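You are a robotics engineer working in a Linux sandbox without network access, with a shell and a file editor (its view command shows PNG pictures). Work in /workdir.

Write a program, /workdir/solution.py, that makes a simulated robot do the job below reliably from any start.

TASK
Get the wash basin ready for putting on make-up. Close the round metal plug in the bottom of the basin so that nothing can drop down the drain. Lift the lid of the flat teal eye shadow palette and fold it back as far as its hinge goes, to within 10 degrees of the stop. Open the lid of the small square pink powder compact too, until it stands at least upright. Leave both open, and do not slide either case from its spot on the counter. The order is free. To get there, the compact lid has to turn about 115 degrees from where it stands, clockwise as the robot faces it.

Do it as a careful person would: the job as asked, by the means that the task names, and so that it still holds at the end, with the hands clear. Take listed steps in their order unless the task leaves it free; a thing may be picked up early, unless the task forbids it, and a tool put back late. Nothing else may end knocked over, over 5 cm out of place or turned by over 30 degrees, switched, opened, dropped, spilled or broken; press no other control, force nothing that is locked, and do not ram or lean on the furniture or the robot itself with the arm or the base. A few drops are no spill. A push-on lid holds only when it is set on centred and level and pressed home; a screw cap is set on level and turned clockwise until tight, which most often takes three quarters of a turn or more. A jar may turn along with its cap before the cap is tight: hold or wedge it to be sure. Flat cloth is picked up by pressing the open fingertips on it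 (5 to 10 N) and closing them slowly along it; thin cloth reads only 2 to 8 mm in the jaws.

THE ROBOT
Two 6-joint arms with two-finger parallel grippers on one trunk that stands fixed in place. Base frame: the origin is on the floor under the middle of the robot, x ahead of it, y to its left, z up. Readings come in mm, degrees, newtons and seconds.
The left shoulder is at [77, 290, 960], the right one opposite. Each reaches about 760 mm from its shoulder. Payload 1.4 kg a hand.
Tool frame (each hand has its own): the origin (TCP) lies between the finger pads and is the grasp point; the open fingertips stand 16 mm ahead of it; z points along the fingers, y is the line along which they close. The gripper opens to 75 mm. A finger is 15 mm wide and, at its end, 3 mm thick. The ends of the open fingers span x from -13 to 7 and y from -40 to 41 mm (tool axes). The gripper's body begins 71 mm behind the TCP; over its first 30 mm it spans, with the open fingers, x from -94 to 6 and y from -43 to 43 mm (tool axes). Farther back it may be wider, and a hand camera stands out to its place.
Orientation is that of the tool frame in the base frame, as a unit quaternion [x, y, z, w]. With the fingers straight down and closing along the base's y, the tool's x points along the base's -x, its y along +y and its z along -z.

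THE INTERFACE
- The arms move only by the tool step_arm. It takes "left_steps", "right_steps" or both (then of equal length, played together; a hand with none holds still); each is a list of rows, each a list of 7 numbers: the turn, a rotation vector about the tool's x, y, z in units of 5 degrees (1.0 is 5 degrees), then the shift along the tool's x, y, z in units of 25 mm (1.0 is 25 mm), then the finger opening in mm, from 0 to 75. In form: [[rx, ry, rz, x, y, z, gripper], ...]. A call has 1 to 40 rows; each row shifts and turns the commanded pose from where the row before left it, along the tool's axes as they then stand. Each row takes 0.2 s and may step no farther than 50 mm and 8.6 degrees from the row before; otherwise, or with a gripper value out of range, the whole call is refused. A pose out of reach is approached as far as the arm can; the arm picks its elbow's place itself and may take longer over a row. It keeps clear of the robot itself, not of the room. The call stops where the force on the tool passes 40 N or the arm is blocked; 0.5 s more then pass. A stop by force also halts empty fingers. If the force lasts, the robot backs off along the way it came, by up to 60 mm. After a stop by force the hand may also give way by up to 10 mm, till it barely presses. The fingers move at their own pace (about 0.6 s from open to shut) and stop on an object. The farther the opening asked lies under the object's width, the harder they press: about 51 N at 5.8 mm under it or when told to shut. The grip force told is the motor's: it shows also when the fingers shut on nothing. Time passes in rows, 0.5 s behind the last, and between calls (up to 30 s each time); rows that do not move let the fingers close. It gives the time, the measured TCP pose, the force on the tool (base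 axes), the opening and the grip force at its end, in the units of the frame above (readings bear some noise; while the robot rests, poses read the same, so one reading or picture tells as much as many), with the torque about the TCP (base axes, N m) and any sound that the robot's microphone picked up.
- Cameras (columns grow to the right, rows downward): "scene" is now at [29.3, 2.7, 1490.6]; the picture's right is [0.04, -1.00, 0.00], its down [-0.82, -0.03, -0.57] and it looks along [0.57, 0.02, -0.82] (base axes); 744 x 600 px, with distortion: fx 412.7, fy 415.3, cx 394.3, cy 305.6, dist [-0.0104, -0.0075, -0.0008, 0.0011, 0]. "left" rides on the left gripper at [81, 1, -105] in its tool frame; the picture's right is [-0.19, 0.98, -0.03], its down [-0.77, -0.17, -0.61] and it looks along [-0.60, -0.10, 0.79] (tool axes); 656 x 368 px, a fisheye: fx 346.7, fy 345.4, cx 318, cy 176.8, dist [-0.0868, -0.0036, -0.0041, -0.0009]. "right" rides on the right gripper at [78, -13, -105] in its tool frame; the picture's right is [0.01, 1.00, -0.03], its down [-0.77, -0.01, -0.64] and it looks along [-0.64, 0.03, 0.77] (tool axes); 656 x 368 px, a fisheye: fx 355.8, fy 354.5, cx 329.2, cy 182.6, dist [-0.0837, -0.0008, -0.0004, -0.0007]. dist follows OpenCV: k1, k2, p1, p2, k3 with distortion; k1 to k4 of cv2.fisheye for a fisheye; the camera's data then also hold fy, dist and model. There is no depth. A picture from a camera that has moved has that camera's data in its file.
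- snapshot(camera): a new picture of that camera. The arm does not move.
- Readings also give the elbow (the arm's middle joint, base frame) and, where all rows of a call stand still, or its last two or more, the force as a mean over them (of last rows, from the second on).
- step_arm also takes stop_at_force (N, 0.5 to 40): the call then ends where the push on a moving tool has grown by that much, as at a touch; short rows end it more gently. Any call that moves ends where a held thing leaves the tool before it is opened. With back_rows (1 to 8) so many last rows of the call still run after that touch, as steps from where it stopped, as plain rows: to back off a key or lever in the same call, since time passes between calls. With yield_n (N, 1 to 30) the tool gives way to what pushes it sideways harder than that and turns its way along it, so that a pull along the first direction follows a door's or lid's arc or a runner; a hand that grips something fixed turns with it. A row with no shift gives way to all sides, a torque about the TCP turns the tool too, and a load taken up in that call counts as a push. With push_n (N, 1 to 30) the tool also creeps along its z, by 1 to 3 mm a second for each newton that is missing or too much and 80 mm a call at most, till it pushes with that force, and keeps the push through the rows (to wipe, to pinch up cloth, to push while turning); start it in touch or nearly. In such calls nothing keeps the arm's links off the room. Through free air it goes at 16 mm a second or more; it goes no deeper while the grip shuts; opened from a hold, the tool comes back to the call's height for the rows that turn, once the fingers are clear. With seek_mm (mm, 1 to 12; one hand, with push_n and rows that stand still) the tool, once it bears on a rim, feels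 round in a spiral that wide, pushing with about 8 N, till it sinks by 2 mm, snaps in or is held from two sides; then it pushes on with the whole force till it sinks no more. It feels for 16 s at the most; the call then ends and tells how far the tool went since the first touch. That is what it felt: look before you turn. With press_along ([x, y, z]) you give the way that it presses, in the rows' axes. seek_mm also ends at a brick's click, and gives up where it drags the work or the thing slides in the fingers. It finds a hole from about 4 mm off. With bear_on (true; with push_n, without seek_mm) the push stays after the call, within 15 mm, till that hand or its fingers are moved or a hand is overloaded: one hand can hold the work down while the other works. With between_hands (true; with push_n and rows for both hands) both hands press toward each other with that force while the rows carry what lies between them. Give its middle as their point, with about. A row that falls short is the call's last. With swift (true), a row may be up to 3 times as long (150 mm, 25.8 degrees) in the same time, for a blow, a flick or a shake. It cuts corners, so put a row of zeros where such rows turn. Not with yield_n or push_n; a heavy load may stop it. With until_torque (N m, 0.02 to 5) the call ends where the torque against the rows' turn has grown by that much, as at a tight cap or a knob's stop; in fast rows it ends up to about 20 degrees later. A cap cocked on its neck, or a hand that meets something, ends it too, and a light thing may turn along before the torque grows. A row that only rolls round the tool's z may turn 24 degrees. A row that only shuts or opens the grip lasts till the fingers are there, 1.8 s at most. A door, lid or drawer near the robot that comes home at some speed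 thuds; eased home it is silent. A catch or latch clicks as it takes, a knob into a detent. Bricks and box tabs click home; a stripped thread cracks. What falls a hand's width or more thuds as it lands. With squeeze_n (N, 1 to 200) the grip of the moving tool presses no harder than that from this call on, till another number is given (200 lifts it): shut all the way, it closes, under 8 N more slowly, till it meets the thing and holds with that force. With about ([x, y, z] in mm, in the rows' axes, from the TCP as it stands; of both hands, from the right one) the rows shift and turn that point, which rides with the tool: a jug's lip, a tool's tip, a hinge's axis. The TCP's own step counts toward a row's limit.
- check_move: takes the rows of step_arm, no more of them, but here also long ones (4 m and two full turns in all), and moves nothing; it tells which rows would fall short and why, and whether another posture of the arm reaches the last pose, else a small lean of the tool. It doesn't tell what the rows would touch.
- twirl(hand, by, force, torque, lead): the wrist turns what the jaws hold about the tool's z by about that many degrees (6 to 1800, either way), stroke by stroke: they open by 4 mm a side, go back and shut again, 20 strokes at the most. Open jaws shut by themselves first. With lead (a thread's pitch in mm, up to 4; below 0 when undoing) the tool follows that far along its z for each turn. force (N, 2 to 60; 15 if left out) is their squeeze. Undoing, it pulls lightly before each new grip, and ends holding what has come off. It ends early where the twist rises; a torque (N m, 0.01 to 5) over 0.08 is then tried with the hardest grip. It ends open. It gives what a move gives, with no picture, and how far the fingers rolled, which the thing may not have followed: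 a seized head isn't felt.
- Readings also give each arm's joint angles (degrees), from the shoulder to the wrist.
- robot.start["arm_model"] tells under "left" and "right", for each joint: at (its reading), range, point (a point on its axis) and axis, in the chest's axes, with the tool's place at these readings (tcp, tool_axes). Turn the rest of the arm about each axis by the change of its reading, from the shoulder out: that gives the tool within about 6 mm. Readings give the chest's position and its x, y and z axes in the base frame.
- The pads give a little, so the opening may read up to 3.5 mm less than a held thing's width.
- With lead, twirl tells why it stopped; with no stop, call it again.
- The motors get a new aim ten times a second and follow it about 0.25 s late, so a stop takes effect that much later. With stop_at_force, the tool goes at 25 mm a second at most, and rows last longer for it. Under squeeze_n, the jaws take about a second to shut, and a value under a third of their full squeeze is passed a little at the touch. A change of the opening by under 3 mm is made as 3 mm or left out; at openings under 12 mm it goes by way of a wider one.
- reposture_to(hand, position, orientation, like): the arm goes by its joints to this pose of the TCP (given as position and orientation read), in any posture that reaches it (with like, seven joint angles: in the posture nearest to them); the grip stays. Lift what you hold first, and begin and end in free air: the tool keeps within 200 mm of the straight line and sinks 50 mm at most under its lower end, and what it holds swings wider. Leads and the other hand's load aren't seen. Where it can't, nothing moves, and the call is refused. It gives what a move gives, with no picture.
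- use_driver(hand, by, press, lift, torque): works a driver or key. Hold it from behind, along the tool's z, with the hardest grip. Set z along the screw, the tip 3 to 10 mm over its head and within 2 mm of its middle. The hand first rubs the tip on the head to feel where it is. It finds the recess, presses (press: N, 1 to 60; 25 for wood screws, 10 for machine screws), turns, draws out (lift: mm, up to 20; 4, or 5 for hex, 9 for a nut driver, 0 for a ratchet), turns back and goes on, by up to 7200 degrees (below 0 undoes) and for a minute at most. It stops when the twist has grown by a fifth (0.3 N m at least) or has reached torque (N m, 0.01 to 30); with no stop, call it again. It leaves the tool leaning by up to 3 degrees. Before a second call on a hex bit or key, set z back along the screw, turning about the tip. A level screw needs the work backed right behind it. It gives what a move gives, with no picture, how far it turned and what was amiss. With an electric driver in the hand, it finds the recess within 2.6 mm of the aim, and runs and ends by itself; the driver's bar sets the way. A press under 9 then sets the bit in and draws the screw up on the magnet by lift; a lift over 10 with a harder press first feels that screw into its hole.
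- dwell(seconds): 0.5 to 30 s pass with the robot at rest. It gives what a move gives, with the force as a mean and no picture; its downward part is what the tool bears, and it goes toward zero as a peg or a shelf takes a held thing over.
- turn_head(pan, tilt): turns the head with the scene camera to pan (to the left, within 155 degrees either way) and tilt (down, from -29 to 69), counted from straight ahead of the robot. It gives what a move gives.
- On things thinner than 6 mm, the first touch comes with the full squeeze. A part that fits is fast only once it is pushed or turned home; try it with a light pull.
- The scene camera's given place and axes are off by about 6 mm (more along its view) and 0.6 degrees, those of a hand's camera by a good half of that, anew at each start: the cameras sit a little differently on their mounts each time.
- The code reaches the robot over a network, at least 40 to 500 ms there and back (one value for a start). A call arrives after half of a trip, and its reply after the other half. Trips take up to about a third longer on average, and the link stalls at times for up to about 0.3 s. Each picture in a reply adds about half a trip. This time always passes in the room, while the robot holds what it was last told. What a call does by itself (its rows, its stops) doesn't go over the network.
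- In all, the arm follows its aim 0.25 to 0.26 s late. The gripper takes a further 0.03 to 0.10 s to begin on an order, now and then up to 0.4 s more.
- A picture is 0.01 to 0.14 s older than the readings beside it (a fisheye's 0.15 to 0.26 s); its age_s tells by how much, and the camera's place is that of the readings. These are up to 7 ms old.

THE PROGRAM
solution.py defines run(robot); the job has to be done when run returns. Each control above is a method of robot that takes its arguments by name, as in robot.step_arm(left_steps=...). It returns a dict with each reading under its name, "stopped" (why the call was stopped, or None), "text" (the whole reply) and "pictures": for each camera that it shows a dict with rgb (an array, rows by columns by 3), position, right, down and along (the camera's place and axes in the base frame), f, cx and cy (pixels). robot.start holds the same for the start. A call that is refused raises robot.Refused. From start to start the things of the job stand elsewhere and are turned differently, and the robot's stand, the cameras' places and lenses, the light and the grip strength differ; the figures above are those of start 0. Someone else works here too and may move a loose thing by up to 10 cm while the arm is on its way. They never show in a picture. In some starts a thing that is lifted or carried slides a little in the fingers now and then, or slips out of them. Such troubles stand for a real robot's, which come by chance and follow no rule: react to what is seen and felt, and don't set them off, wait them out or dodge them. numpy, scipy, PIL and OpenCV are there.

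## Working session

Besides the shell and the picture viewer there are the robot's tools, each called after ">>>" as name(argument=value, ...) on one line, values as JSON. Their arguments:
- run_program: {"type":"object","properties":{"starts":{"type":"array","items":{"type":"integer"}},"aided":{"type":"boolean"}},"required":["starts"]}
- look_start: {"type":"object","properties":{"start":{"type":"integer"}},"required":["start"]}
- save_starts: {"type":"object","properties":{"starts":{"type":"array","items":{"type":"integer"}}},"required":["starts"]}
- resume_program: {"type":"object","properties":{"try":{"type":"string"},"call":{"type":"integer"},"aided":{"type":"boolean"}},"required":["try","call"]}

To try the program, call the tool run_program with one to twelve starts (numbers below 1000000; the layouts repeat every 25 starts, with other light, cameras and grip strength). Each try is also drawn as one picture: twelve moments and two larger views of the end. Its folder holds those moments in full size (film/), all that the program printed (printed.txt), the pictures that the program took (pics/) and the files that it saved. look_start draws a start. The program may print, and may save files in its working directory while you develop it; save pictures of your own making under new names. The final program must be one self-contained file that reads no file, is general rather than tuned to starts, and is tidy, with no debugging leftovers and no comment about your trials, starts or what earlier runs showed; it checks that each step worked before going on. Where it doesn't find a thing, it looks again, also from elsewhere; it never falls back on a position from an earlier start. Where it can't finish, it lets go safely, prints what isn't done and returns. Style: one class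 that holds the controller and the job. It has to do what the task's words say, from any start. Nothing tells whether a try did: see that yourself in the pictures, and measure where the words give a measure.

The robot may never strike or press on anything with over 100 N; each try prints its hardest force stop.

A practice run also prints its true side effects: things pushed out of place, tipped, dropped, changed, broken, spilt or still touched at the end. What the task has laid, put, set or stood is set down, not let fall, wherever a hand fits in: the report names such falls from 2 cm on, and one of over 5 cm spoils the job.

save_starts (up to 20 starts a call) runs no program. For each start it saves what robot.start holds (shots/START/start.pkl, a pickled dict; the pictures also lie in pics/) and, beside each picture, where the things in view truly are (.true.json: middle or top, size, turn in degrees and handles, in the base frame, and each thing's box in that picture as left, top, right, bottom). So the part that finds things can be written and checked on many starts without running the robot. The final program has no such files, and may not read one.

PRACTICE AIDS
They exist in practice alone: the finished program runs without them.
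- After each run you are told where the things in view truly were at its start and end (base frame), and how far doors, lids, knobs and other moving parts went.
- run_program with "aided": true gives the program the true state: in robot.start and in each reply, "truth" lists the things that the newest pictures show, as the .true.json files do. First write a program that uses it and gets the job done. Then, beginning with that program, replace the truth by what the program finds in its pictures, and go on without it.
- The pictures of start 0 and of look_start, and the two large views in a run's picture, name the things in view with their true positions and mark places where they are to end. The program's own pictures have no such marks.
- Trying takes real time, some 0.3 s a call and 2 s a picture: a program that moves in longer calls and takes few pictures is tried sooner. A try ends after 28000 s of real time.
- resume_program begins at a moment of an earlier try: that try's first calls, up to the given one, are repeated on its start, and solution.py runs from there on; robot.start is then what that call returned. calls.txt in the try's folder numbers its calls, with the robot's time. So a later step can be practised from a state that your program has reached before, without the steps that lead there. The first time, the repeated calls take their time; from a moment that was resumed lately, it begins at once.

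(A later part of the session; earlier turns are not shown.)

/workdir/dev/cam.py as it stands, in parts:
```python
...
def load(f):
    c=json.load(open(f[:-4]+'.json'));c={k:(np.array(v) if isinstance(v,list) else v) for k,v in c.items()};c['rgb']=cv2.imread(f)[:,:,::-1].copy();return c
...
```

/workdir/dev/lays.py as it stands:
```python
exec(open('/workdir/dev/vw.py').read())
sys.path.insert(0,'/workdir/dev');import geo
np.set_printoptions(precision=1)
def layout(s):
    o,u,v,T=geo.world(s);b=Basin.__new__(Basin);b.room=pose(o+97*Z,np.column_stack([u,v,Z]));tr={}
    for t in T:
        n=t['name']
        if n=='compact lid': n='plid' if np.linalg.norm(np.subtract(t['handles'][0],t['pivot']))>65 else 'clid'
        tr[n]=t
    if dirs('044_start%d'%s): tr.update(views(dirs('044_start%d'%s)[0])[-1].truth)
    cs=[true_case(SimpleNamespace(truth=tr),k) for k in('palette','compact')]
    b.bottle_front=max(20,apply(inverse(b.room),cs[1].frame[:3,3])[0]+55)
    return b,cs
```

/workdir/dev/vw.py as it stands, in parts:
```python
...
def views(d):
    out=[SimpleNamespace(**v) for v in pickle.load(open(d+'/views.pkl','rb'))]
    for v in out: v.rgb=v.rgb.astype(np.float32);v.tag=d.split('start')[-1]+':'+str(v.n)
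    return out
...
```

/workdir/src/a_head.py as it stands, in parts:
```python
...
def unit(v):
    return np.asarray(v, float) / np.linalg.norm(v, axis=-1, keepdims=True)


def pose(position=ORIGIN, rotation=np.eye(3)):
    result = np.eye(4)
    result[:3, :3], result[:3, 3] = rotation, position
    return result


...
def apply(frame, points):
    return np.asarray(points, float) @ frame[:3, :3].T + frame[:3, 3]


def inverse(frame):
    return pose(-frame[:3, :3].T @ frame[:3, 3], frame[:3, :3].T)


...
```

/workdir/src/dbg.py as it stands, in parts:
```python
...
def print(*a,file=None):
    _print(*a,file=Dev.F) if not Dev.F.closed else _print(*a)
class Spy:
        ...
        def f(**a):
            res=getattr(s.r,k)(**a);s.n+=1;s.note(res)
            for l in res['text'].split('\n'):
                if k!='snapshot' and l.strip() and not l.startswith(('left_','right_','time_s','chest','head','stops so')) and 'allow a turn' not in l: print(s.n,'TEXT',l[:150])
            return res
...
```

```bash
cd /workdir && cat src/e_case.py; cat src/mk; cat src/dbg.py; ls src dev
```

```text
    # ---- gripping a case

    @staticmethod
    def lifting_grips(case):
        if case.kind == "compact":
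            choices = [(0, 0, X), (0, 0, Y)]
        else:
            end = CASE_SIZE[case.kind][0] * case.scale / 2 - 10
            choices = product([side * x for x in (22, 36, end) for side in (-1, 1)], (-8, -4, 0, 4, 8), [Y])
        grips = []
        for (x, roll, across), lean, side, deepest in product(choices, range(-60, 61, 4), (1, -1), (12, 9)):
            depth = deepest + abs(lean) / 20 - 1.1 * abs(roll)
            if depth > 5:
                grip = edge_grip(case, x, lean, side, depth, roll=roll, across=across)
                grips.append(changed(grip, cost=grip.cost + 0.5 * abs(roll) + 14 - depth))
        return grips

    @staticmethod
    def lid_places(case):
        end = CASE_SIZE[case.kind][0] * case.scale / 2 - 12
        return product((0,) if case.kind == "compact" else (0, -end / 2, end / 2, -end, end), range(-70, 71, 5), (1, -1))

    def setting_grips(self, case):
        stances = {130: 28, STOP + TIPPED: 0, 103: 6 if case.kind == "compact" else 25, 88: 30, 75: 32, 62: 35, 53: 38, 45: 45}
        grips = [face_grip(case, *place, stance) for place in self.lid_places(case) for stance in stances]
        return [changed(grip, cost=grip.cost + stances[grip.lid],
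                        later=[standing(changed(case, lid=grip.lid), grip.lid, max(0, STOP - grip.lid)) @ grip.frame])
                for grip in grips]

    def folding_grips(self, case):
        places = [place for place in self.lid_places(case) if abs(place[0]) < 35]
        pushes = product(places, (6, 12, 18, 26, 34)) if case.kind == "palette" else ()
        return [lid_spread(case, *way) for way in product(places, (44, 50, 56, 63, 70))] + [lid_push(case, *way) for way in pushes]

    @staticmethod
    def passing_grips(held, up):
        """Pinches on the lid (up = 1) or on the base of a held case that keep clear of the holder's fingers."""
        def cleared(grip):
            return changed(grip, cost=grip.cost + 3 * max(0, 7 - finger_gap(grip.frame, inverse(held.frame))))

        if up < 0:
            places, depth, roll = (-18, 18, -21, 21), 8 * held.scale, 0.7
        else:
            places, depth, roll = ((-22, 22), 6.5, 2) if held.kind == "palette" else ((0,), 7, -2)
        return [min((cleared(edge_grip(held, x, lean, side, depth, up, roll)) for x in places), key=lambda grip: grip.cost)
                for lean, side in product((-34, -17, 17, 34), (1, -1))]

    def best_grip(self, frame, grips, hands=HANDS):
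        """The hand and the grip that suit a case in this pose best; without any, the score is minus infinity."""
        best = SimpleNamespace(score=-np.inf)
        for grip, hand in product(sorted(grips, key=lambda grip: grip.cost), hands):
            postures = [joints_for(hand, frame @ tool) for tool in (grip.frame, *grip.later[-1:])]
            slack = min(self.slack(q) for q in postures)
            score = min(slack, 25) - 2 * max(0, 14 - slack) - grip.cost
            if slack > 3 and score > best.score:
                gap = min(self.clearance(hand, q) for q in (*postures, joints_for(hand, frame @ grip.way[0])))
                score -= max(0, 35 - gap) + 5 * max(0, 19 - gap)
                if gap > 0 and score > best.score and all(self.slack(joints_for(hand, frame @ tool)) > 2 for tool in grip.way):
                    best = changed(grip, hand=hand, score=score)
        return best

    def approach(self, case, grip, any_lid=False):
        """Follows a grip's way in, steering by the hand's camera. Returns the case as last seen."""
        def placed(tool):
            return case.frame @ lid_swing(case, case.lid - grip.lid if grip.part in ("lid", "faces") else 0) @ tool

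        def missing(tool):
            return apply(inverse(placed(tool)) @ self.tool(hand), TIP) - TIP

        if grip.score == -np.inf:
            raise RuntimeError(f"the {case.kind} is out of the fingers' reach")
        hand, planned = grip.hand, case
        self.opening[hand] = 75.0
        start = inverse(case.frame) @ self.aside(hand, case.frame @ stand_off(case, grip))
        self.travel(hand, self.posture(hand, case.frame @ start))
        case = self.track(hand, case, FAR, least=0.4, any_lid=any_lid)
        if self.held and abs(case.lid - grip.lid) > 20:
            self.held[OTHER[hand]].lid = case.lid
            raise LidMisjudged("the lid doesn't stand as expected")
        self.homes.setdefault(case.kind, planned)
        self.opening[hand] = grip.opening
        outward = grip.normal @ grip.frame[:3, :3]
        self.exits[hand] = outward + unit(EYE - TIP)
        for share in (0.2, 0.65) if grip.rise > 10 else (0, 0.3, 0.65):
            self.settle(hand, placed((1 - share) * start + share * grip.way[0]), tries=2, within=4, mm=15)
            case = self.track(hand, case, NEAR)
        self.untouched, way, index, again = (self.seen, case), [*grip.way, grip.way[-1]], 0, False
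        for _ in range(3 * len(way) + 6):
            target = placed(way[index])
            along = unit(np.cross(target[:3, 1], target[:3, :3] @ outward))
            target[:3, 3] += along * np.clip((apply(self.tool(hand), TIP) - apply(target, TIP)) @ along, -1, 1)
            self.settle(hand, target, tries=3, mm=4)
            case = self.track(hand, case, NEAR)
            if grip.span * case.scale > TIGHT and index >= len(way) - 2 and missing(way[index]) @ outward > 2.5:
                self.press_on(hand, case.frame[:3, :3] @ grip.normal * (-6 if self.held else -8))
                case = self.track(hand, case, NEAR)
            miss = missing(way[index])
            caught = grip.span > 0 and miss @ outward > 5.5
            if caught and again:
                index, again = 0, False
            else:
                again = caught or (not again and index == 0 and np.linalg.norm(miss * [1, 2, 1]) > 6)
                index += not again
            if index >= len(way) - (np.linalg.norm(miss) < 3):
                return case
        raise RuntimeError(f"the {hand} fingers don't get round the {case.kind}")

    def take(self, case, grip, any_lid=False):
        """Pinches the case. Returns where it stood before it was touched, as this arm reads it."""
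        case, hand = self.approach(case, grip, any_lid), grip.hand
        expected = grip.span * case.scale
        width = self.grip(hand, max(0, expected - 9), squeeze_n=20) + 0.4
        if width < expected - 6:
            self.grip(hand, grip.opening)
            self.settle(hand, self.tool(hand) @ pose(-6 * unit(self.exits[hand])), tries=2, mm=4)
            width = self.grip(hand, max(0, expected - 9), squeeze_n=20) + 0.4
        if abs(width - expected) > 2.5 + 0.04 * expected * (not self.held):
            raise RuntimeError(f"the {hand} hand has missed the {case.kind}")
        if not self.held and not case.lid:
            case = rescaled(self.seen, case, width / grip.span)
        width = self.grip(hand, 0, squeeze_n=200)
        self.held[hand] = changed(case, frame=inverse(self.tool(hand)) @ case.frame, grip=grip, width=width)
        self.review(hand)
        return rescaled(*self.untouched, case.scale).frame

    def review(self, hand, swing=3):
        """Looks how the case lies in the hand. Only a hand on the lid's faces sees how far it is open."""
        held = self.held[hand]
        if held.grip.part == "faces":
            self.held[hand], spread = clamped(held, swing)
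            case = self.track(hand, self.carried(hand), spread, least=0)
        else:
            case = changed(self.track(hand, self.carried(hand), NEAR, least=0), lid=held.lid)
        self.held[hand] = changed(case, frame=inverse(self.tool(hand)) @ case.frame)
        return self.held[hand]

    def carried(self, hand):
        return changed(self.held[hand], frame=self.tool(hand) @ self.held[hand].frame)

    def release(self, hand):
        """Lets go of what the hand holds, if anything, and draws the fingers away from the work."""
        self.grip(hand, self.held.pop(hand).grip.opening if hand in self.held else 75)
        self.withdraw(hand)

    def withdraw(self, hand):
        if hand in self.exits:
            away = self.aside(hand, self.aim[hand] @ pose(70 * unit(self.exits.pop(hand))))
            self.move(hand, *[chain(hand, self.posture(hand, tool))[0] for tool in self.line(hand, away, mm=10)])

    def lift(self, hand, height=40):
        start, aim = self.tool(hand), self.aim[hand]
        self.move(hand, pose(50 * Z) @ aim, mm=5)
        if self.tool(hand)[2, 3] < start[2, 3] + 12:
            self.move(hand, aim)
            self.release(hand)
            raise RuntimeError("the case doesn't come off the counter")
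        self.move(hand, self.aside(hand, pose((height - 30) * Z) @ self.aim[hand] @ pose(-20 * Z)), mm=10)

    def set_down(self, hand, home, stance):
        """Stands the case on a spot, front edge first and its lid at this angle to the counter, and lets go."""
        def over(height, droop=0):
            return pose(height * Z) @ home @ standing(held, stance, droop) @ inverse(held.frame)

        held = self.held[hand]
        above = over(42, max(0, held.lid - stance)) @ pose(30 * unit(EYE - TIP))
        self.travel(hand, self.posture(hand, self.aside(hand, above)))
        held = self.review(hand, swing=12)
        pivot, droop = apply(held.frame, hinge(held)), max(0, held.lid - stance)
        self.settle(hand, over(14, droop), pivot)
        for angle in np.arange(droop, 10, -12):
            self.settle(hand, over(2, angle), pivot, tries=1, mm=3)
        for height in (-3, -9, -15):
            self.settle(hand, over(height), pivot, tries=1, mm=2)
            if apply(self.tool(hand), pivot)[2] > apply(over(height), pivot)[2] + 3.5:
                break
        self.lids[held.kind] = min(stance, held.lid, STOP)
        self.release(hand)

    # ---- working with both hands

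    def meeting(self, holder, held, grips, swing):
        """The other hand's best grip on a held case, with the posture in which the holder offers it."""
        hand = OTHER[holder]
        now = np.r_[self.joints(holder), self.joints(hand)]

        def stations(grip):
            hold, half = inverse(held.frame), lid_swing(held, swing / 2)
            away = pose(35 * grip.normal) @ grip.frame @ pose(35 * unit(EYE - TIP))
            return [(hold, grip.frame), (inverse(half) @ hold, half @ grip.frame),
                    (hold, stand_off(held, grip)), (inverse(half) @ hold, half @ away)]

        def merit(frame, index, floor):
            score = -grips[index].cost - from_box(frame[:3, 3], [320, -150, 980], [450, 150, 1200])
            score -= 60 * (held.lid > 30) * max(0, -0.1 - (frame @ turn(X, -swing / 2))[2, 2])
            postures, ease = [], 30
            for side, tool in zip((holder, hand) * 4, np.concatenate(tools[index])):
                q = joints_for(side, frame @ tool)
                ease = min(ease, self.slack(q), 82 - abs(q[4] - 90), 165 - q[2])
                postures.append((side, q))
                if score + 1.5 * ease < floor:
                    return -np.inf
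            score += 1.5 * ease - 0.02 * np.abs(np.r_[postures[0][1], postures[1][1]] - now).sum()
            if score > floor:
                gap = min(sphere_gap(self.spheres(*a), self.spheres(*b)) for a, b in zip(postures[::2], postures[1::2]))
                score += min(0, gap - 25) + min(0, *(self.clearance(*item) - 50 for item in postures))
            return score

        tools, found = [stations(grip) for grip in grips], [(-100, pose(), 0)] * 4
        for rotation in Rotation.random(2500, self.chance).as_matrix():
            frame = pose(self.chance.uniform([330, -120, 990], [440, 120, 1180]), rotation)
            found += [(merit(frame, index, found[3][0]), frame, index) for index in range(len(grips))]
            found = sorted(found, key=lambda item: -item[0])[:4]
        for size, rank in product(np.linspace(1, 0.2, 150), range(4)):
            score, frame, index = found[rank]
            frame = nudge(size * self.chance.normal(size=6) * np.repeat([20, 10], 3), frame[:3, 3]) @ frame
            found[rank] = max(found[rank], (merit(frame, index, score), frame, index), key=lambda item: item[0])
        score, frame, index = max(found, key=lambda item: item[0])
        return changed(grips[index], hand=hand, score=score, offer=joints_for(holder, frame @ inverse(held.frame)))

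    def base_grips(self, held, setting):
        """Pinches on the base, the dearer the worse the other hand can reach the lid's faces later on."""
        grips, faces = self.passing_grips(held, -1), [face_grip(held, *setting.place, AJAR)]
        for grip in grips:
            ajar = changed(held, frame=inverse(grip.frame), lid=AJAR)
            grip.cost += max(0, 20 - self.meeting(OTHER[setting.hand], ajar, faces, STOP - AJAR).score)
        return grips

    def join(self, holder, grips, swing=0, any_lid=False):
        """The free hand takes one of these grips on the case that the holder has."""
        grip = self.meeting(holder, self.held[holder], grips, swing)
        if grip.score + grip.cost < -15:
            raise RuntimeError("the hands find no place to meet")
        self.travel(grip.hand, PARKED)
        self.travel(holder, grip.offer)
        self.review(holder)
        self.take(self.carried(holder), grip, any_lid)

    def unfold(self, upper, degrees):
        """Turns the lid, which the upper hand holds, and the base apart."""
        paths = {}
        for hand in HANDS:
            held, end = self.held[hand], degrees / 2 if hand == upper else -degrees / 2
            paths[hand] = [self.aim[hand] @ held.frame @ lid_swing(held, angle) @ inverse(held.frame) for angle in np.linspace(0, end, 20)]
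        for held in self.held.values():
            held.lid += degrees
        self.held[upper].frame = self.held[upper].frame @ lid_swing(self.held[upper], -degrees)
        if self.follow(paths):
            raise RuntimeError("the hands were stopped while turning the lid")

    def open_in_hands(self, setting):
        """One hand holds the base of the lifted case while the other turns the lid, and ends up carrying the case by it."""
        upper, lower, unsure = setting.hand, OTHER[setting.hand], False
        for _ in range(14):
            if not self.held:
                raise RuntimeError("the case has slipped from the fingers")
            try:
                if upper in self.held and self.held[upper].grip.part == "faces":
                    self.release(lower)
                    return self.travel(lower, PARKED)
                if lower not in self.held:
                    self.release(lower)
                    self.join(upper, self.base_grips(self.review(upper), setting), any_lid=unsure)
                self.release(upper)
                held = self.review(lower)
                if held.lid < 35:
                    self.join(lower, self.passing_grips(held, 1), AJAR - held.lid, unsure)
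                    self.unfold(upper, AJAR - self.held[upper].lid)
                else:
                    self.join(lower, [face_grip(held, *setting.place, held.lid)], STOP - held.lid, unsure)
                    self.unfold(upper, STOP - 2 - self.held[upper].lid)
                unsure = False
            except RuntimeError as trouble:
                print(f"Trying again, as {trouble}.")
                unsure = not isinstance(trouble, LidMisjudged)
        raise RuntimeError("the hands don't get the lid open")
#!/bin/sh
# mk job [run mark]
cd /workdir; cat src/[a-z]_*.py src/dbg.py dev/$1.py > solution.py
[ -n "$2" ] && python - $2 $3 <<'P'
import sys,glob,pickle
d=glob.glob('/workdir/runs/%s*'%sys.argv[1])[0]
t,s=pickle.load(open(d+'/log.pkl','rb'))['marks'][sys.argv[2]]
open('/workdir/solution.py','a').write('\nRESUME=%r\nFROM=%r\n'%(s,sys.argv[2]))
print(d,'call',[l.split()[0] for l in open(d+'/calls.txt') if l.split()[0].isdigit() and abs(float(l.split()[1])-t)<.06])
P
python dev/lint.py solution.py; exit 0

import pickle,time,traceback
np.set_printoptions(precision=1,suppress=True,linewidth=200)
_print=print
def print(*a,file=None):
    _print(*a,file=Dev.F) if not Dev.F.closed else _print(*a)
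class Spy:
    def __init__(s,r): s.r=r;s.start=r.start;s.Refused=r.Refused;s.n=0;s.truth={};s.first={};s.note(r.start)
    def note(s,res):
        for t in res.get('truth',[]) or []:
            n=t['name']
            if n=='compact lid': n='plid' if np.linalg.norm(np.subtract(t['handles'][0],t['pivot']))>65 else 'clid'
            s.truth[n]=dict(t,n=s.n);s.first.setdefault(n,t)
    def __getattr__(s,k):
        def f(**a):
            res=getattr(s.r,k)(**a);s.n+=1;s.note(res)
            for l in res['text'].split('\n'):
                if k!='snapshot' and l.strip() and not l.startswith(('left_','right_','time_s','chest','head','stops so')) and 'allow a turn' not in l: print(s.n,'TEXT',l[:150])
            return res
        return f
class Dev(Basin):
    F=open('track.txt','w');LOG=[];VIEWS=[];MARKS={}
    def follow(s,paths,**k):
        r=Basin.follow(s,paths,**k)
        for h in paths: s.LOG.append(dict(n=s.robot.n,t=s.state['time_s'],h=h,aim=s.aim[h],tool=s.tool(h),q=s.joints(h),lag=s.lag(h),g=s.width(h),stop=r))
        return r
    def look(s,name):
        v=Basin.look(s,name)
        s.VIEWS.append(dict(v.__dict__,name=name,rgb=v.rgb.astype(np.uint8),n=s.robot.n,truth=dict(s.robot.truth),tools={h:s.tool(h) for h in HANDS},widths={h:s.width(h) for h in HANDS}))
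        return v
    def track(s,h,case,*a,**k):
        try: f=Basin.track(s,h,case,*a,**k)
        finally: s.VIEWS[-1]['guess']=vars(case)
        s.VIEWS[-1]['fit']=vars(f);T=inverse(f.frame)@(s.tool(h) if h in HANDS else case.frame@pose(-TIP));y=T[:3,1]*np.sign(T[np.argmax(np.abs(T[:3,1])),1]);t=s.robot.truth.get(f.kind[0]+'lid',{})
        print(s.robot.n,h[0],f'sup {f.support:.2f} k{f.scale:.3f} L{f.lid:.0f}',apply(T,TIP),'y',np.degrees(y).round().astype(int),h in HANDS and s.width(h),t.get('now'),file=s.F)
        return f
    def take(s,case,grip,*a,**k):
        T=getattr(grip,'frame',np.eye(4));print('TAKE',case.kind,getattr(grip,'hand',0),apply(T,TIP),T[:3,2]*100,'score',np.round(grip.score))
        return Basin.take(s,case,grip,*a,**k)
    def set_down(s,h,home,stance):
        s.mark('down%d'%s.robot.n,args=(h,home,stance));k=s.held[h].kind
        Basin.set_down(s,h,home,stance);print('DOWN',k,round(stance))
    def where(s,k):
        t=s.robot.truth.get(k[0]+'lid');t0=s.robot.first.get(k[0]+'lid')
        if not t: return ''
        c=[np.add(x['pivot'],np.cross(Z,x['axis'])*CASE_SIZE[k][1]/2) for x in (t0,t)]
        return 'true %.0f off %s yaw %.0f'%(t['now'],(c[1]-c[0]).round(),np.degrees(np.arctan2(np.cross(t0['axis'],t['axis'])[2],np.dot(t0['axis'],t['axis']))))
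    def from_above(s,case):
        f=Basin.from_above(s,case);e=inverse(case.frame)@f.frame
        print('SEEN',f.kind,'lid %.0f'%f.lid,(f.frame-case.frame)[:2,3].round(),twist(e)[2].round(),s.where(f.kind));return f
    def turning_plan(s,case,spot,deg,ease):
        h=s.homes.get(case.kind,case).frame;r=Basin.turning_plan(s,case,spot,deg,ease)
        print('AT',(case.frame-h)[:2,3].round(),twist(inverse(h)@case.frame)[2].round(),s.where(case.kind))
        if r[1]: f=case.frame@r[1].motion;print('  PLAN',deg,'cost %.0f'%r[0],r[1].point[:2].round(),'to',(f-h)[:2,3].round(),twist(inverse(h)@f)[2].round())
        return r
    def approach(s,case,grip,*a):
        if hasattr(grip,'stroke'): print('  WAY',apply(grip.frame,TIP),grip.frame[:3,2]*100,grip.stroke,'score %.0f'%grip.score)
        return Basin.approach(s,case,grip,*a)
    def fold_back(s,case):
        s.mark('spread%d'%s.robot.n,args=(case,));print('SPREAD');Basin.fold_back(s,case)
    def open_in_hands(s,setting):
        s.mark('up%d'%s.robot.n,args=(setting,));print('SETTING',setting.place,setting.lid,round(setting.score));return Basin.open_in_hands(s,setting)
    def survey(s):
        Basin.survey(s)
        if 'tip-out tray' in s.robot.truth: e=inverse(s.true_room())@s.room;print('ROOM',e[:3,3],twist(e)[2].round(1))
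        s.mark('plug')
    def press_down(s,h,target,force):
        r=Basin.press_down(s,h,target,force);print('PRESS',h,force,'aim',apply(target,TIP),'level %.0f'%r);return r
    def open_case(s,kind):
        s.mark(kind);return Basin.open_case(s,kind)
    def mark(s,tag,**extra):
        print('MARK',tag,s.robot.n,s.state['time_s'])
        s.MARKS[tag]=(s.state['time_s'],pickle.dumps(dict({k:v for k,v in s.__dict__.items() if k not in('robot','state','seen')},**extra)))
    def true_room(s):
        T=s.robot.truth;o=np.array(T['basin stopper']['centre'],float);v=np.array(T['tip-out tray']['axis'],float);v=unit(v*np.sign(v[1]))
        return pose(o+97*Z,np.column_stack([np.cross(v,Z),v,Z]))
    def tell(s,*names):
        print('     true',*[' '.join(f'{k} {t[k]}' for k in('centre','now','yaw','tilt') if k in t)+' |' for t in(s.robot.truth.get(n,{}) for n in names)])
def run(robot):
    b=Dev(Spy(robot))
    if 'RESUME' in globals(): b.__dict__.update(pickle.loads(RESUME))
    try: job(b)
    except Exception: print(''.join(l for l in traceback.format_exc().splitlines(True)[-9:] if '^^' not in l))
    pickle.dump(dict(log=b.LOG,marks=b.MARKS),open('log.pkl','wb'));pickle.dump(b.VIEWS,open('views.pkl','wb'));b.F.close();print(' '*3000)
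_drop=cap_drop
def cap_drop(*a):
    r=_drop(*a);print('DROP',r);return r
dev:
a1.py
a2.py
a3.py
a4.py
a5.py
c.png
c1.py
cal.py
cam.py
cl.py
crop.py
dp.py
e1.py
e10.py
e11.py
e12.py
e13.py
e14.py
e15.py
e16.py
e17.py
e18.py
e2.py
e3.py
e4.py
e5.py
e6.py
e7.py
e8.py
e9.py
ed.py
fits.py
geo.py
j1.py
j10.py
j2.py
j3.py
j4.py
j5.py
j6.py
j7.py
j8.py
j9.py
k1.py
kin.py
l2.py
l3.py
last
lay.png
lay.py
lays.py
lg.py
lg2.py
lib0.py
lib1.py
lib2.py
lint.py
m0.png
m1.png
m2.png
m3.png
mk
mont.py
ms.py
o1.py
o10.py
o11.py
o12.py
o13.py
o14.py
o15.py
o16.py
o2.py
o3.py
o4.py
o5.py
o6.py
o7.py
o8.py
o9.py
p1.py
pl.py
pl2.py
pl3.py
q.py
q2.py
sc.py
sc2.py
sc3.py
scenes.pkl
sol_067.py
summ.py
t.png
t1.png
t2.png
t_left.png
t_right.png
tile.py
tips.py
tr
vis0.py
vw.py
w1.py

src:
a_head.py
b_view.py
b_ways.py
c_robot.py
d_job.py
dbg.py
e_case.py
f_plug.py
g_run.py
mk
```

```bash
cd /workdir && cat dev/j10.py dev/j8.py dev/j6.py dev/tr dev/o16.py dev/ed.py; ls runs | tail -12; ls runs/082*; cat runs/082*/track.txt | head -80
```

```text
def job(b):
    k=b.args[0].kind
    b.attempt(k,b.open_case,k)
def job(b):
    b.survey()
    b.attempt("palette", b.open_case, "palette")
def job(b):
    b.work()
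#!/bin/sh
# tr RUN [all]: the dev log of each start of a run
cd /workdir; for D in $(ls -d runs/$1*); do echo "== $D $(tail -1 $D/calls.txt)"; if [ -n "$2" ]; then cat $D/track.txt; else grep -v ' sup \|^MARK\|^TAKE' $D/track.txt; fi | cut -c1-200; done
exec(open('/workdir/dev/lays.py').read())
for s in map(int,sys.argv[1:]) if sys.argv[1:] else range(25):
    b,cs=layout(s);b.held={};o=''
    for c in cs:
        l,g=max(([b.best_grip(c.frame,b.lifting_grips(c),[h]) if c.kind=='compact' else SimpleNamespace(score=0),b.best_grip(c.frame,b.setting_grips(c),[h])] for h in HANDS),key=lambda p:p[0].score+p[1].score)
        p=b.best_grip(c.frame,b.folding_grips(changed(c,lid=min(g.lid,85))))
        if g.lid>100: o+=' | %s set %4.0f %3d'%(g.hand[0],g.score,g.lid);continue
        o+=' | %s set %4.0f %3d spread %4.0f %s'%(g.hand[0],g.score,g.lid,p.score,p.score>-999 and '%s %s %s'%(p.hand[0],apply(p.frame,TIP)[:2].round(),(p.frame[:3,2]*100).round()))
    print('%2d'%s,o,flush=True)
def sub(p,*prs):
    p='/workdir/'+p;s=open(p).read()
    for a,b in zip(prs[::2],prs[1::2]):
        assert a in s,(p,a);s=s.replace(a,b)
    open(p,'w').write(s)
def cut(p,a,b,new):
    p='/workdir/'+p;s=open(p).read();i=s.index(a);j=s.index(b,i+1) if b else len(s);open(p,'w').write(s[:i]+new+s[j:])
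077_start5
078_start11
078_start18
078_start20
078_start3
078_start4
078_start5
079_start3
079_start48
079_start5
081_start5
082_start5
calls.txt
film
film.png
log.pkl
pics
printed.txt
solution.py
track.txt
views.pkl
MARK palette 0 610.3
1 s sup 0.78 k1.030 L47 [0.6 5.  0. ] y [ 0 57  0] False 46.5
SEEN palette lid 47 [ 5. -1.] 0.0 true 46 off [0. 0. 0.] yaw 0
MARK spread1 1 610.3
SPREAD
  WAY [ 0.  12.1 44.6] [ 25.9 -81.7 -51.5] None score -0
3 l sup 0.68 k1.030 L47 [-83.2  75.1  62.3] y [  0 -32  48] 74.9 46.5
6 l sup 0.62 k1.030 L47 [-65.4  63.9  64.5] y [  0 -30  49] 0.0 46.5
8 l sup 0.65 k1.030 L46 [-27.1  54.5  52.3] y [  0 -30  49] 0.0 46.5
12 l sup 0.63 k1.030 L46 [-2.9 45.5 48.7] y [  0 -30  49] 0.0 46.5
16 l sup 0.47 k1.030 L46 [ 1.4  9.5 47.3] y [  0 -30  49] 0.0 46.5
20 l sup 0.47 k1.030 L46 [ 1.6 13.1 40.9] y [  0 -31  48] 0.0 46.5
34 l sup 0.23 k1.030 L18 [-25.4   8.4  72.6] y [ -9 -11  55] 49.8 107.9
35 l sup 0.06 k1.030 L37 [-32.6   5.4  79. ] y [ -2 -15  55] 49.8 107.9
36 l sup 0.28 k1.030 L67 [-11.4  17.2  72.6] y [-2 -9 56] 49.8 107.9
37 l sup 0.24 k1.030 L88 [-21.2  13.3  78.1] y [ -1 -12  56] 49.8 107.9
38 l sup 0.22 k1.030 L111 [-24.    6.2  73.4] y [ -2 -13  56] 49.8 107.9
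40 s sup 0.86 k1.030 L105 [36.4  7.5  0. ] y [27 50  0] False 107.9
SEEN palette lid 105 [ 20. -32.] 28.0 true 108 off [ 15. -30.   0.] yaw 28
MARK spread40 40 686.0
SPREAD
  WAY [ 27.5 -38.4  70.1] [  0.  -95.3 -30.4] None score -25
42 l sup 0.57 k1.030 L110 [-56.9  63.8  94.5] y [ -1 -17  55] 74.6 107.9
45 l sup 0.66 k1.030 L110 [-39.   57.5  92.1] y [  1 -17  55] 0.0 107.9
47 l sup 0.58 k1.030 L109 [ 0.7 35.7 94.4] y [  0 -18  55] 0.0 107.9
51 l sup 0.63 k1.030 L109 [27.7 20.7 83.3] y [  0 -18  54] 0.0 107.9
53 l sup 0.82 k1.030 L107 [ 28.5 -39.3  68.5] y [  0 -17  55] 0.0 107.9
68 l sup 0.57 k1.030 L24 [20.   2.9 78.6] y [ -3 -11  56] 50.5 110.2
69 l sup 0.31 k1.030 L35 [12.8  1.3 81.8] y [ -3 -16  55] 50.5 110.2
70 l sup 0.50 k1.030 L69 [25.4 -1.2 74.5] y [ -3 -11  56] 50.5 110.2
71 l sup 0.49 k1.030 L88 [12.8  2.3 81.9] y [ -3 -15  55] 50.5 110.2
72 l sup 0.63 k1.030 L111 [22.8 -1.5 75.6] y [ -3 -13  56] 50.5 110.2
74 s sup 0.84 k1.030 L106 [51.2 10.7 -0. ] y [33 47  0] False 110.2
SEEN palette lid 106 [ 33. -41.] 35.0 true 110 off [ 28. -39.  -1.] yaw 35
MARK spread74 74 755.5
SPREAD
  WAY [ 27.5 -39.6  70.1] [-25.9 -94.7 -19.1] None score -40
76 l sup 0.79 k1.030 L110 [-27.6  95.6  91.7] y [-1 -9 57] 74.9 110.2
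79 l sup 0.61 k1.030 L108 [-15.3  79.6  95.3] y [  1 -11  56] 0.0 110.2
82 l sup 0.56 k1.030 L110 [ 9.3 42.8 95.5] y [  0 -12  56] 0.0 110.2
85 l sup 0.61 k1.030 L111 [27.4 17.8 83.1] y [  0 -12  56] 0.0 110.2
89 l sup 0.80 k1.030 L108 [ 27.1 -40.9  73.7] y [  0 -11  56] 0.0 110.2
91 l sup 0.81 k1.030 L109 [ 27.7 -40.1  70.2] y [  0 -11  56] 0.0 110.2
106 l sup 0.40 k1.030 L19 [27.2  2.6 72.1] y [-5 -3 57] 49.8 115.0
107 l sup 0.22 k1.030 L40 [26.4  3.4 74.8] y [-7 -8 56] 49.8 115.0
108 l sup 0.29 k1.030 L68 [30.7  1.7 69.8] y [-3 -6 57] 49.8 115.0
109 l sup 0.35 k1.030 L94 [24.   4.2 73.6] y [-3 -9 56] 49.8 115.0
110 l sup 0.39 k1.030 L109 [25.1 -3.8 70.9] y [ -4 -11  56] 49.8 115.0
112 s sup 0.57 k1.030 L35 [69.   0.3  0. ] y [42 39  0] False 115.0
SEEN palette lid 35 [ 44. -53.] 47.0 true 115 off [ 42. -54.  -1.] yaw 48
TAKE palette left [ 0.   3.9 44.5] [-81.9 -47.1 -32.8] score 13.0
114 l sup 0.44 k1.030 L32 [126.1  12.4  47.3] y [ -1 -32  47] 74.9 115.0
117 l sup 0.44 k1.030 L31 [121.   10.   46.7] y [ -2 -33  47] 39.9 115.0
119 l sup 0.42 k1.030 L30 [91.4  9.6 40.8] y [ -1 -30  49] 39.9 115.0
121 l sup 0.41 k1.030 L30 [56.7  8.  42. ] y [  0 -28  50] 39.9 115.0
125 l sup 0.37 k1.030 L34 [29.1  9.  43.6] y [  2 -27  50] 39.9 115.0
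129 l sup 0.35 k1.030 L40 [24.1  7.3 42.6] y [ -1 -32  48] 39.9 115.0
133 l sup 0.26 k1.030 L41 [-0.8  5.  56.8] y [  2 -35  46] 39.9 115.0
Trying again: palette, as the left camera has lost the palette.
MARK palette 141 886.5
143 s sup 0.57 k1.030 L33 [68.5 -1.1  0. ] y [41 40  0] False 115.0
SEEN palette lid 33 [ 41. -55.] 46.0 true 115 off [ 38. -54.  -1.] yaw 47
TAKE palette left [ 0.   4.7 43.1] [-76.6 -53.9 -35. ] score 14.0
145 l sup 0.42 k1.030 L29 [130.4   4.3  37.2] y [  0 -31  48] 74.9 115.0
148 l sup 0.34 k1.030 L29 [126.8   0.1  39.9] y [ -3 -31  48] 39.9 115.0
150 l sup 0.40 k1.030 L33 [97.1  7.9 40.1] y [  0 -26  51] 39.9 115.0
153 l sup 0.35 k1.030 L40 [55.4  1.2 44.6] y [  3 -29  49] 39.9 115.0
157 l sup 0.46 k1.030 L42 [17.7  2.4 53.5] y [  0 -37  44] 39.9 115.0
161 l sup 0.49 k1.030 L44 [20.   0.8 56.5] y [  1 -38  43] 39.9 115.0
165 l sup 0.37 k1.030 L44 [ 4.6 -2.4 55.7] y [  5 -36  44] 39.9 115.0
169 l sup 0.24 k1.030 L43 [ 7.   1.8 71.6] y [  7 -35  45] 39.9 115.0
Trying again: palette, as a pose is out of reach.
MARK palette 173 947.1
174 s sup 0.76 k1.030 L29 [69.7 -1.5 -0. ] y [41 40  0] False 115.0
SEEN palette lid 29 [ 41. -56.] 45.0 true 115 off [ 37. -54.  -1.] yaw 46
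TAKE palette left [ 0.   6.8 40.1] [-76.6 -56.2 -31.2] score 16.0
176 l sup 0.43 k1.030 L29 [129.1   4.6  39.2] y [  0 -27  50] 74.9 115.0
179 l sup 0.32 k1.030 L29 [127.3   3.3  41.9] y [ -1 -28  50] 39.9 115.0
182 l sup 0.41 k1.030 L35 [86.9  4.9 43.9] y [  1 -25  52] 39.9 115.0
184 l sup 0.40 k1.030 L34 [62.1 -0.6 44.6] y [ -1 -33  47] 39.9 115.0
```

```bash
cd /workdir && cat dev/fits.py dev/lg2.py; python - <<'P'
import pickle,glob
d=glob.glob('runs/082*')[0]
V=pickle.load(open(d+'/views.pkl','rb'))
for v in V:
    t=v['truth'].get('plid')
    print(v['n'],v['name'],t and (t['n'],t['now'],t['pivot'],t['axis']))
P
```

```text
# fits.py RUN [n ...] : overlays of the tracked fits
exec(open('/workdir/dev/vw.py').read())
d=dirs(sys.argv[1])[-1];V=[v for v in views(d) if (str(v.n) in sys.argv[2:] if sys.argv[2:] else hasattr(v,'guess'))];ims=[]
for v in V:
    im=bgr(v)
    if hasattr(v,'guess'): dots(im,outline(v,SimpleNamespace(**getattr(v,'fit',v.guess)))[1][::2],(0,0,255) if hasattr(v,'fit') else (0,255,255))
    ims.append(cv2.resize(im,(520,292),interpolation=cv2.INTER_AREA) if v.fisheye else crop(im,np.array(im.shape[1::-1])/2-[0,60],520,292,.9)[0])
sheet(ims,min(3,len(ims)),[v.tag for v in V])
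exec(open('/workdir/dev/vw.py').read())
d=dirs(sys.argv[1])[-1];L=pickle.load(open(d+'/log.pkl','rb'))
for e in L['log']:
    if int(sys.argv[2])<=e['n']<=int(sys.argv[3]): print(e['n'],e['h'][0],e['tool'][:3,3],'q',e['q'].round(),'lag',e['lag'],e['g'],(e['stop'] or '')[:30])
1 scene (1, 46.5, [791.0, 185.0, 812.0], [0.15, 0.99, -0.02])
3 left (3, 46.5, [791.0, 185.0, 812.0], [0.15, 0.99, -0.02])
6 left (6, 46.5, [791.0, 185.0, 812.0], [0.15, 0.99, -0.02])
8 left (8, 46.5, [791.0, 185.0, 812.0], [0.15, 0.99, -0.02])
12 left (12, 46.5, [791.0, 185.0, 812.0], [0.15, 0.99, -0.02])
16 left (16, 46.5, [791.0, 185.0, 812.0], [0.15, 0.99, -0.02])
20 left (20, 46.5, [791.0, 185.0, 812.0], [0.15, 0.99, -0.02])
34 left (34, 107.9, [804.0, 172.0, 812.0], [-0.33, 0.94, -0.01])
35 left (35, 107.9, [804.0, 172.0, 812.0], [-0.33, 0.94, -0.01])
36 left (36, 107.9, [804.0, 172.0, 812.0], [-0.33, 0.94, -0.01])
37 left (37, 107.9, [804.0, 172.0, 812.0], [-0.33, 0.94, -0.01])
38 left (38, 107.9, [804.0, 172.0, 812.0], [-0.33, 0.94, -0.01])
40 scene (40, 107.9, [804.0, 172.0, 812.0], [-0.33, 0.94, -0.01])
42 left (42, 107.9, [804.0, 172.0, 812.0], [-0.33, 0.94, -0.01])
45 left (45, 107.9, [804.0, 172.0, 812.0], [-0.33, 0.94, -0.01])
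47 left (47, 107.9, [804.0, 172.0, 812.0], [-0.33, 0.94, -0.01])
51 left (51, 107.9, [804.0, 172.0, 812.0], [-0.33, 0.94, -0.01])
53 left (53, 107.9, [804.0, 172.0, 812.0], [-0.33, 0.94, -0.01])
68 left (68, 110.2, [815.0, 167.0, 811.0], [-0.45, 0.89, 0.0])
69 left (69, 110.2, [815.0, 167.0, 811.0], [-0.45, 0.89, 0.0])
70 left (70, 110.2, [815.0, 167.0, 811.0], [-0.45, 0.89, 0.0])
71 left (71, 110.2, [815.0, 167.0, 811.0], [-0.45, 0.89, 0.0])
72 left (72, 110.2, [815.0, 167.0, 811.0], [-0.45, 0.89, 0.0])
74 scene (74, 110.2, [815.0, 167.0, 811.0], [-0.45, 0.89, 0.0])
76 left (76, 110.2, [815.0, 167.0, 811.0], [-0.45, 0.89, 0.0])
79 left (79, 110.2, [815.0, 167.0, 811.0], [-0.45, 0.89, 0.0])
82 left (82, 110.2, [815.0, 167.0, 811.0], [-0.45, 0.89, 0.0])
85 left (85, 110.2, [815.0, 167.0, 811.0], [-0.45, 0.89, 0.0])
89 left (89, 110.2, [815.0, 167.0, 811.0], [-0.45, 0.89, 0.0])
91 left (91, 110.2, [815.0, 167.0, 811.0], [-0.45, 0.89, 0.0])
106 left (106, 115.0, [825.0, 159.0, 811.0], [-0.64, 0.77, 0.0])
107 left (107, 115.0, [825.0, 159.0, 811.0], [-0.64, 0.77, 0.0])
108 left (108, 115.0, [825.0, 159.0, 811.0], [-0.64, 0.77, 0.0])
109 left (109, 115.0, [825.0, 159.0, 811.0], [-0.64, 0.77, 0.0])
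110 left (110, 115.0, [825.0, 159.0, 811.0], [-0.64, 0.77, 0.0])
112 scene (112, 115.0, [825.0, 159.0, 811.0], [-0.64, 0.77, 0.0])
114 left (114, 115.0, [825.0, 159.0, 811.0], [-0.64, 0.77, 0.0])
117 left (117, 115.0, [825.0, 159.0, 811.0], [-0.64, 0.77, 0.0])
119 left (119, 115.0, [825.0, 159.0, 811.0], [-0.64, 0.77, 0.0])
121 left (121, 115.0, [825.0, 159.0, 811.0], [-0.64, 0.77, 0.0])
125 left (125, 115.0, [825.0, 159.0, 811.0], [-0.64, 0.77, 0.0])
129 left (129, 115.0, [825.0, 159.0, 811.0], [-0.64, 0.77, 0.0])
133 left (133, 115.0, [825.0, 159.0, 811.0], [-0.64, 0.77, 0.0])
137 left (137, 115.0, [825.0, 159.0, 811.0], [-0.64, 0.77, 0.0])
143 scene (143, 115.0, [822.0, 158.0, 811.0], [-0.62, 0.79, 0.0])
145 left (145, 115.0, [822.0, 158.0, 811.0], [-0.62, 0.79, 0.0])
148 left (148, 115.0, [822.0, 158.0, 811.0], [-0.62, 0.79, 0.0])
150 left (150, 115.0, [822.0, 158.0, 811.0], [-0.62, 0.79, 0.0])
153 left (153, 115.0, [822.0, 158.0, 811.0], [-0.62, 0.79, 0.0])
157 left (157, 115.0, [822.0, 158.0, 811.0], [-0.62, 0.79, 0.0])
161 left (161, 115.0, [822.0, 158.0, 811.0], [-0.62, 0.79, 0.0])
165 left (165, 115.0, [822.0, 158.0, 811.0], [-0.62, 0.79, 0.0])
169 left (169, 115.0, [822.0, 158.0, 811.0], [-0.62, 0.79, 0.0])
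174 scene (174, 115.0, [821.0, 158.0, 811.0], [-0.61, 0.8, 0.0])
176 left (176, 115.0, [821.0, 158.0, 811.0], [-0.61, 0.8, 0.0])
179 left (179, 115.0, [821.0, 158.0, 811.0], [-0.61, 0.8, 0.0])
182 left (182, 115.0, [821.0, 158.0, 811.0], [-0.61, 0.8, 0.0])
184 left (184, 115.0, [821.0, 158.0, 811.0], [-0.61, 0.8, 0.0])
187 left (187, 115.0, [821.0, 158.0, 811.0], [-0.61, 0.8, 0.0])
191 left (191, 115.0, [821.0, 158.0, 811.0], [-0.61, 0.8, 0.0])
195 left (195, 115.0, [821.0, 158.0, 811.0], [-0.61, 0.8, 0.0])
199 left (199, 115.0, [821.0, 158.0, 811.0], [-0.61, 0.8, 0.0])
```

```bash
cd /workdir && python dev/fits.py 082_start5 1 3 12 20 34 40 && python dev/lg2.py 082_start5 17 34
```

```text
17 l [735.6 191.5 854.6] q [ 10.  60.  70.  -8. 106.  91.] lag [-0.3 -0.8  1.4 -0.1 -0.1 -0.5] 0.0 
18 l [733.6 192.  850.7] q [ 10.  60.  70.  -7. 106.  91.] lag [-0.3 -0.8  0.8  0.2 -0.2 -0.5] 0.0 
19 l [733.2 191.9 850.1] q [ 10.  60.  70.  -7. 106.  91.] lag [-0.3 -0.8  0.5  0.4 -0.3 -0.5] 0.0 
21 l [740.  189.4 862.3] q [ 10.  60.  70. -10. 106.  91.] lag [-0.3 -0.8  0.7 -0.9 -0.2 -0.4] 0.0 
22 l [740.6 189.6 863.3] q [  9.  60.  70. -10. 106.  91.] lag [-0.2 -0.8  0.9 -1.4 -0.1 -0.4] 0.0 
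23 l [752.  187.3 867.8] q [ 10.  62.  68. -14. 106.  91.] lag [-0.3 -0.8  0.5 -1.2 -0.1 -0.5] 0.0 
24 l [753.6 187.5 870.8] q [ 10.  62.  68. -15. 106.  91.] lag [-0.3 -0.8  0.5 -1.1  0.  -0.4] 0.0 
25 l [766.8 186.  877.3] q [  9.  65.  64. -17. 106.  91.] lag [-0.2 -0.8  0.8 -1.   0.2 -0.5] 0.0 
26 l [766.8 185.9 877.3] q [  9.  65.  64. -17. 106.  91.] lag [-0.2 -0.8  0.9 -0.9  0.2 -0.5] 0.0 
27 l [778.4 183.9 876. ] q [  9.  68.  60. -20. 106.  91.] lag [-0.2 -0.6  0.5 -1.2  0.3 -0.5] 0.0 
28 l [793.5 181.5 875.7] q [  9.  73.  54. -22. 106.  91.] lag [-0.3 -0.7  0.9 -1.1  0.3 -0.4] 0.0 
29 l [793.5 181.6 875.6] q [  9.  73.  54. -22. 106.  91.] lag [-0.3 -0.7  1.  -1.1  0.4 -0.4] 0.0 
30 l [806.7 179.4 871.8] q [ 10.  79.  45. -24. 106.  91.] lag [-0.3 -0.8  1.4 -1.1  0.5 -0.4] 0.0 
31 l [806.8 179.6 871.6] q [ 10.  79.  45. -24. 106.  91.] lag [-0.3 -0.8  1.7 -1.1  0.7 -0.4] 0.0 
32 l [747.8 156.1 881.2] q [ 13.  63.  75. -36. 110.  91.] lag [ 0.1 -1.9  1.6 -1.   0.6 -0.1] 0.0 
33 l [747.5 157.2 878.5] q [ 13.  64.  75. -36. 110.  91.] lag [ 0.1 -2.   1.5 -1.3  0.7 -0.1] 49.8 
```

View /workdir/dev/t.png

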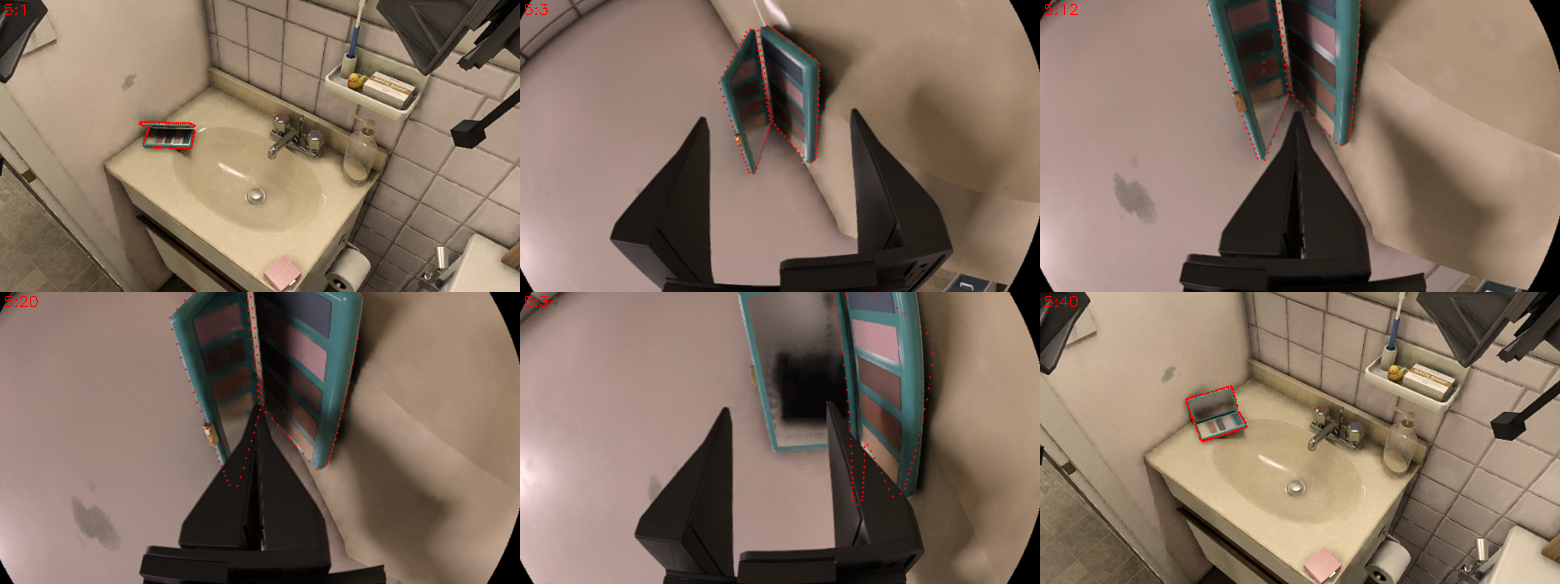

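```bash
cd /workdir && cat dev/lays.py dev/l2.py && cat > dev/w2.py <<'P'
exec(open('/workdir/dev/vw.py').read())
import glob
def corner(t,room,k,lid=None):
    ax=unit(t['axis']);pv=np.array(t['pivot'],float);f=np.cross(Z,ax);L=np.radians(t['now'] if lid is None else lid)
    d=f*np.cos(L)+Z*np.sin(L);n=-f*np.sin(L)+Z*np.cos(L)
    P=[pv+s*65*k*ax+70*k*d+7.3*k*n for s in(-1,1)]
    return apply(inverse(room),P)[:,1].max()
for d in sorted(glob.glob('/workdir/runs/0[678]*_start[35]')):
    try: V=pickle.load(open(d+'/views.pkl','rb'))
    except: continue
    last=None;o=[]
    for v in V:
        T=v['truth']
        if 'plid' not in T or 'tip-out tray' not in T or 'basin stopper' not in T: continue
        c=np.array(T['basin stopper']['centre'],float);a=np.array(T['tip-out tray']['axis'],float);a=unit(a*np.sign(a[1]))
        room=pose(c+97*Z,np.column_stack([np.cross(a,Z),a,Z]))
        t=T['plid']
        if v['name']=='scene' and t['now']>30 and (t['now'],t['pivot'])!=last:
            last=(t['now'],t['pivot']);o.append('%.0f:%.0f(%.0f)'%(t['now'],corner(t,room,1.03),corner(t,room,1.03,115)))
    print(d[-10:],*o)
P
python dev/w2.py
```

```text
exec(open('/workdir/dev/vw.py').read())
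sys.path.insert(0,'/workdir/dev');import geo
np.set_printoptions(precision=1)
def layout(s):
    o,u,v,T=geo.world(s);b=Basin.__new__(Basin);b.room=pose(o+97*Z,np.column_stack([u,v,Z]));tr={}
    for t in T:
        n=t['name']
        if n=='compact lid': n='plid' if np.linalg.norm(np.subtract(t['handles'][0],t['pivot']))>65 else 'clid'
        tr[n]=t
    if dirs('044_start%d'%s): tr.update(views(dirs('044_start%d'%s)[0])[-1].truth)
    cs=[true_case(SimpleNamespace(truth=tr),k) for k in('palette','compact')]
    b.bottle_front=max(20,apply(inverse(b.room),cs[1].frame[:3,3])[0]+55)
    return b,cs
exec(open('/workdir/dev/lays.py').read())
for s in range(25):
    b,(c,_)=layout(s);p=c.frame[:3,3];r=inverse(b.room)@c.frame;o=''
    for h in HANDS:
        d=p-shoulder(h);o+=' | %s d%4.0f tab%5.0f'%(h[0],np.hypot(*d[:2]),(np.degrees(np.arctan2(c.frame[1,1],c.frame[0,1])-np.arctan2(d[1],d[0]))+180)%360-180)
    print('%2d'%s,p.round(),'room',r[:2,3].round(),'tab%5.0f'%np.degrees(np.arctan2(r[1,1],r[0,1])),'sh',apply(inverse(b.room),shoulder('left'))[:2].round(),o)
074_start5 52:319(364)
076_start3
076_start5
077_start3
077_start5
078_start3 50:337(352)
078_start5 42:316(364) 91:345(367)
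079_start3 39:336(352) 39:336(352) 47:329(345) 115:345(345)
079_start5 46:318(364) 102:344(355) 110:344(348)
081_start5 96:345(360) 103:344(355) 97:343(360) 101:344(358)
082_start5 108:344(351) 110:344(349) 115:337(337) 115:336(336) 115:336(336)
```

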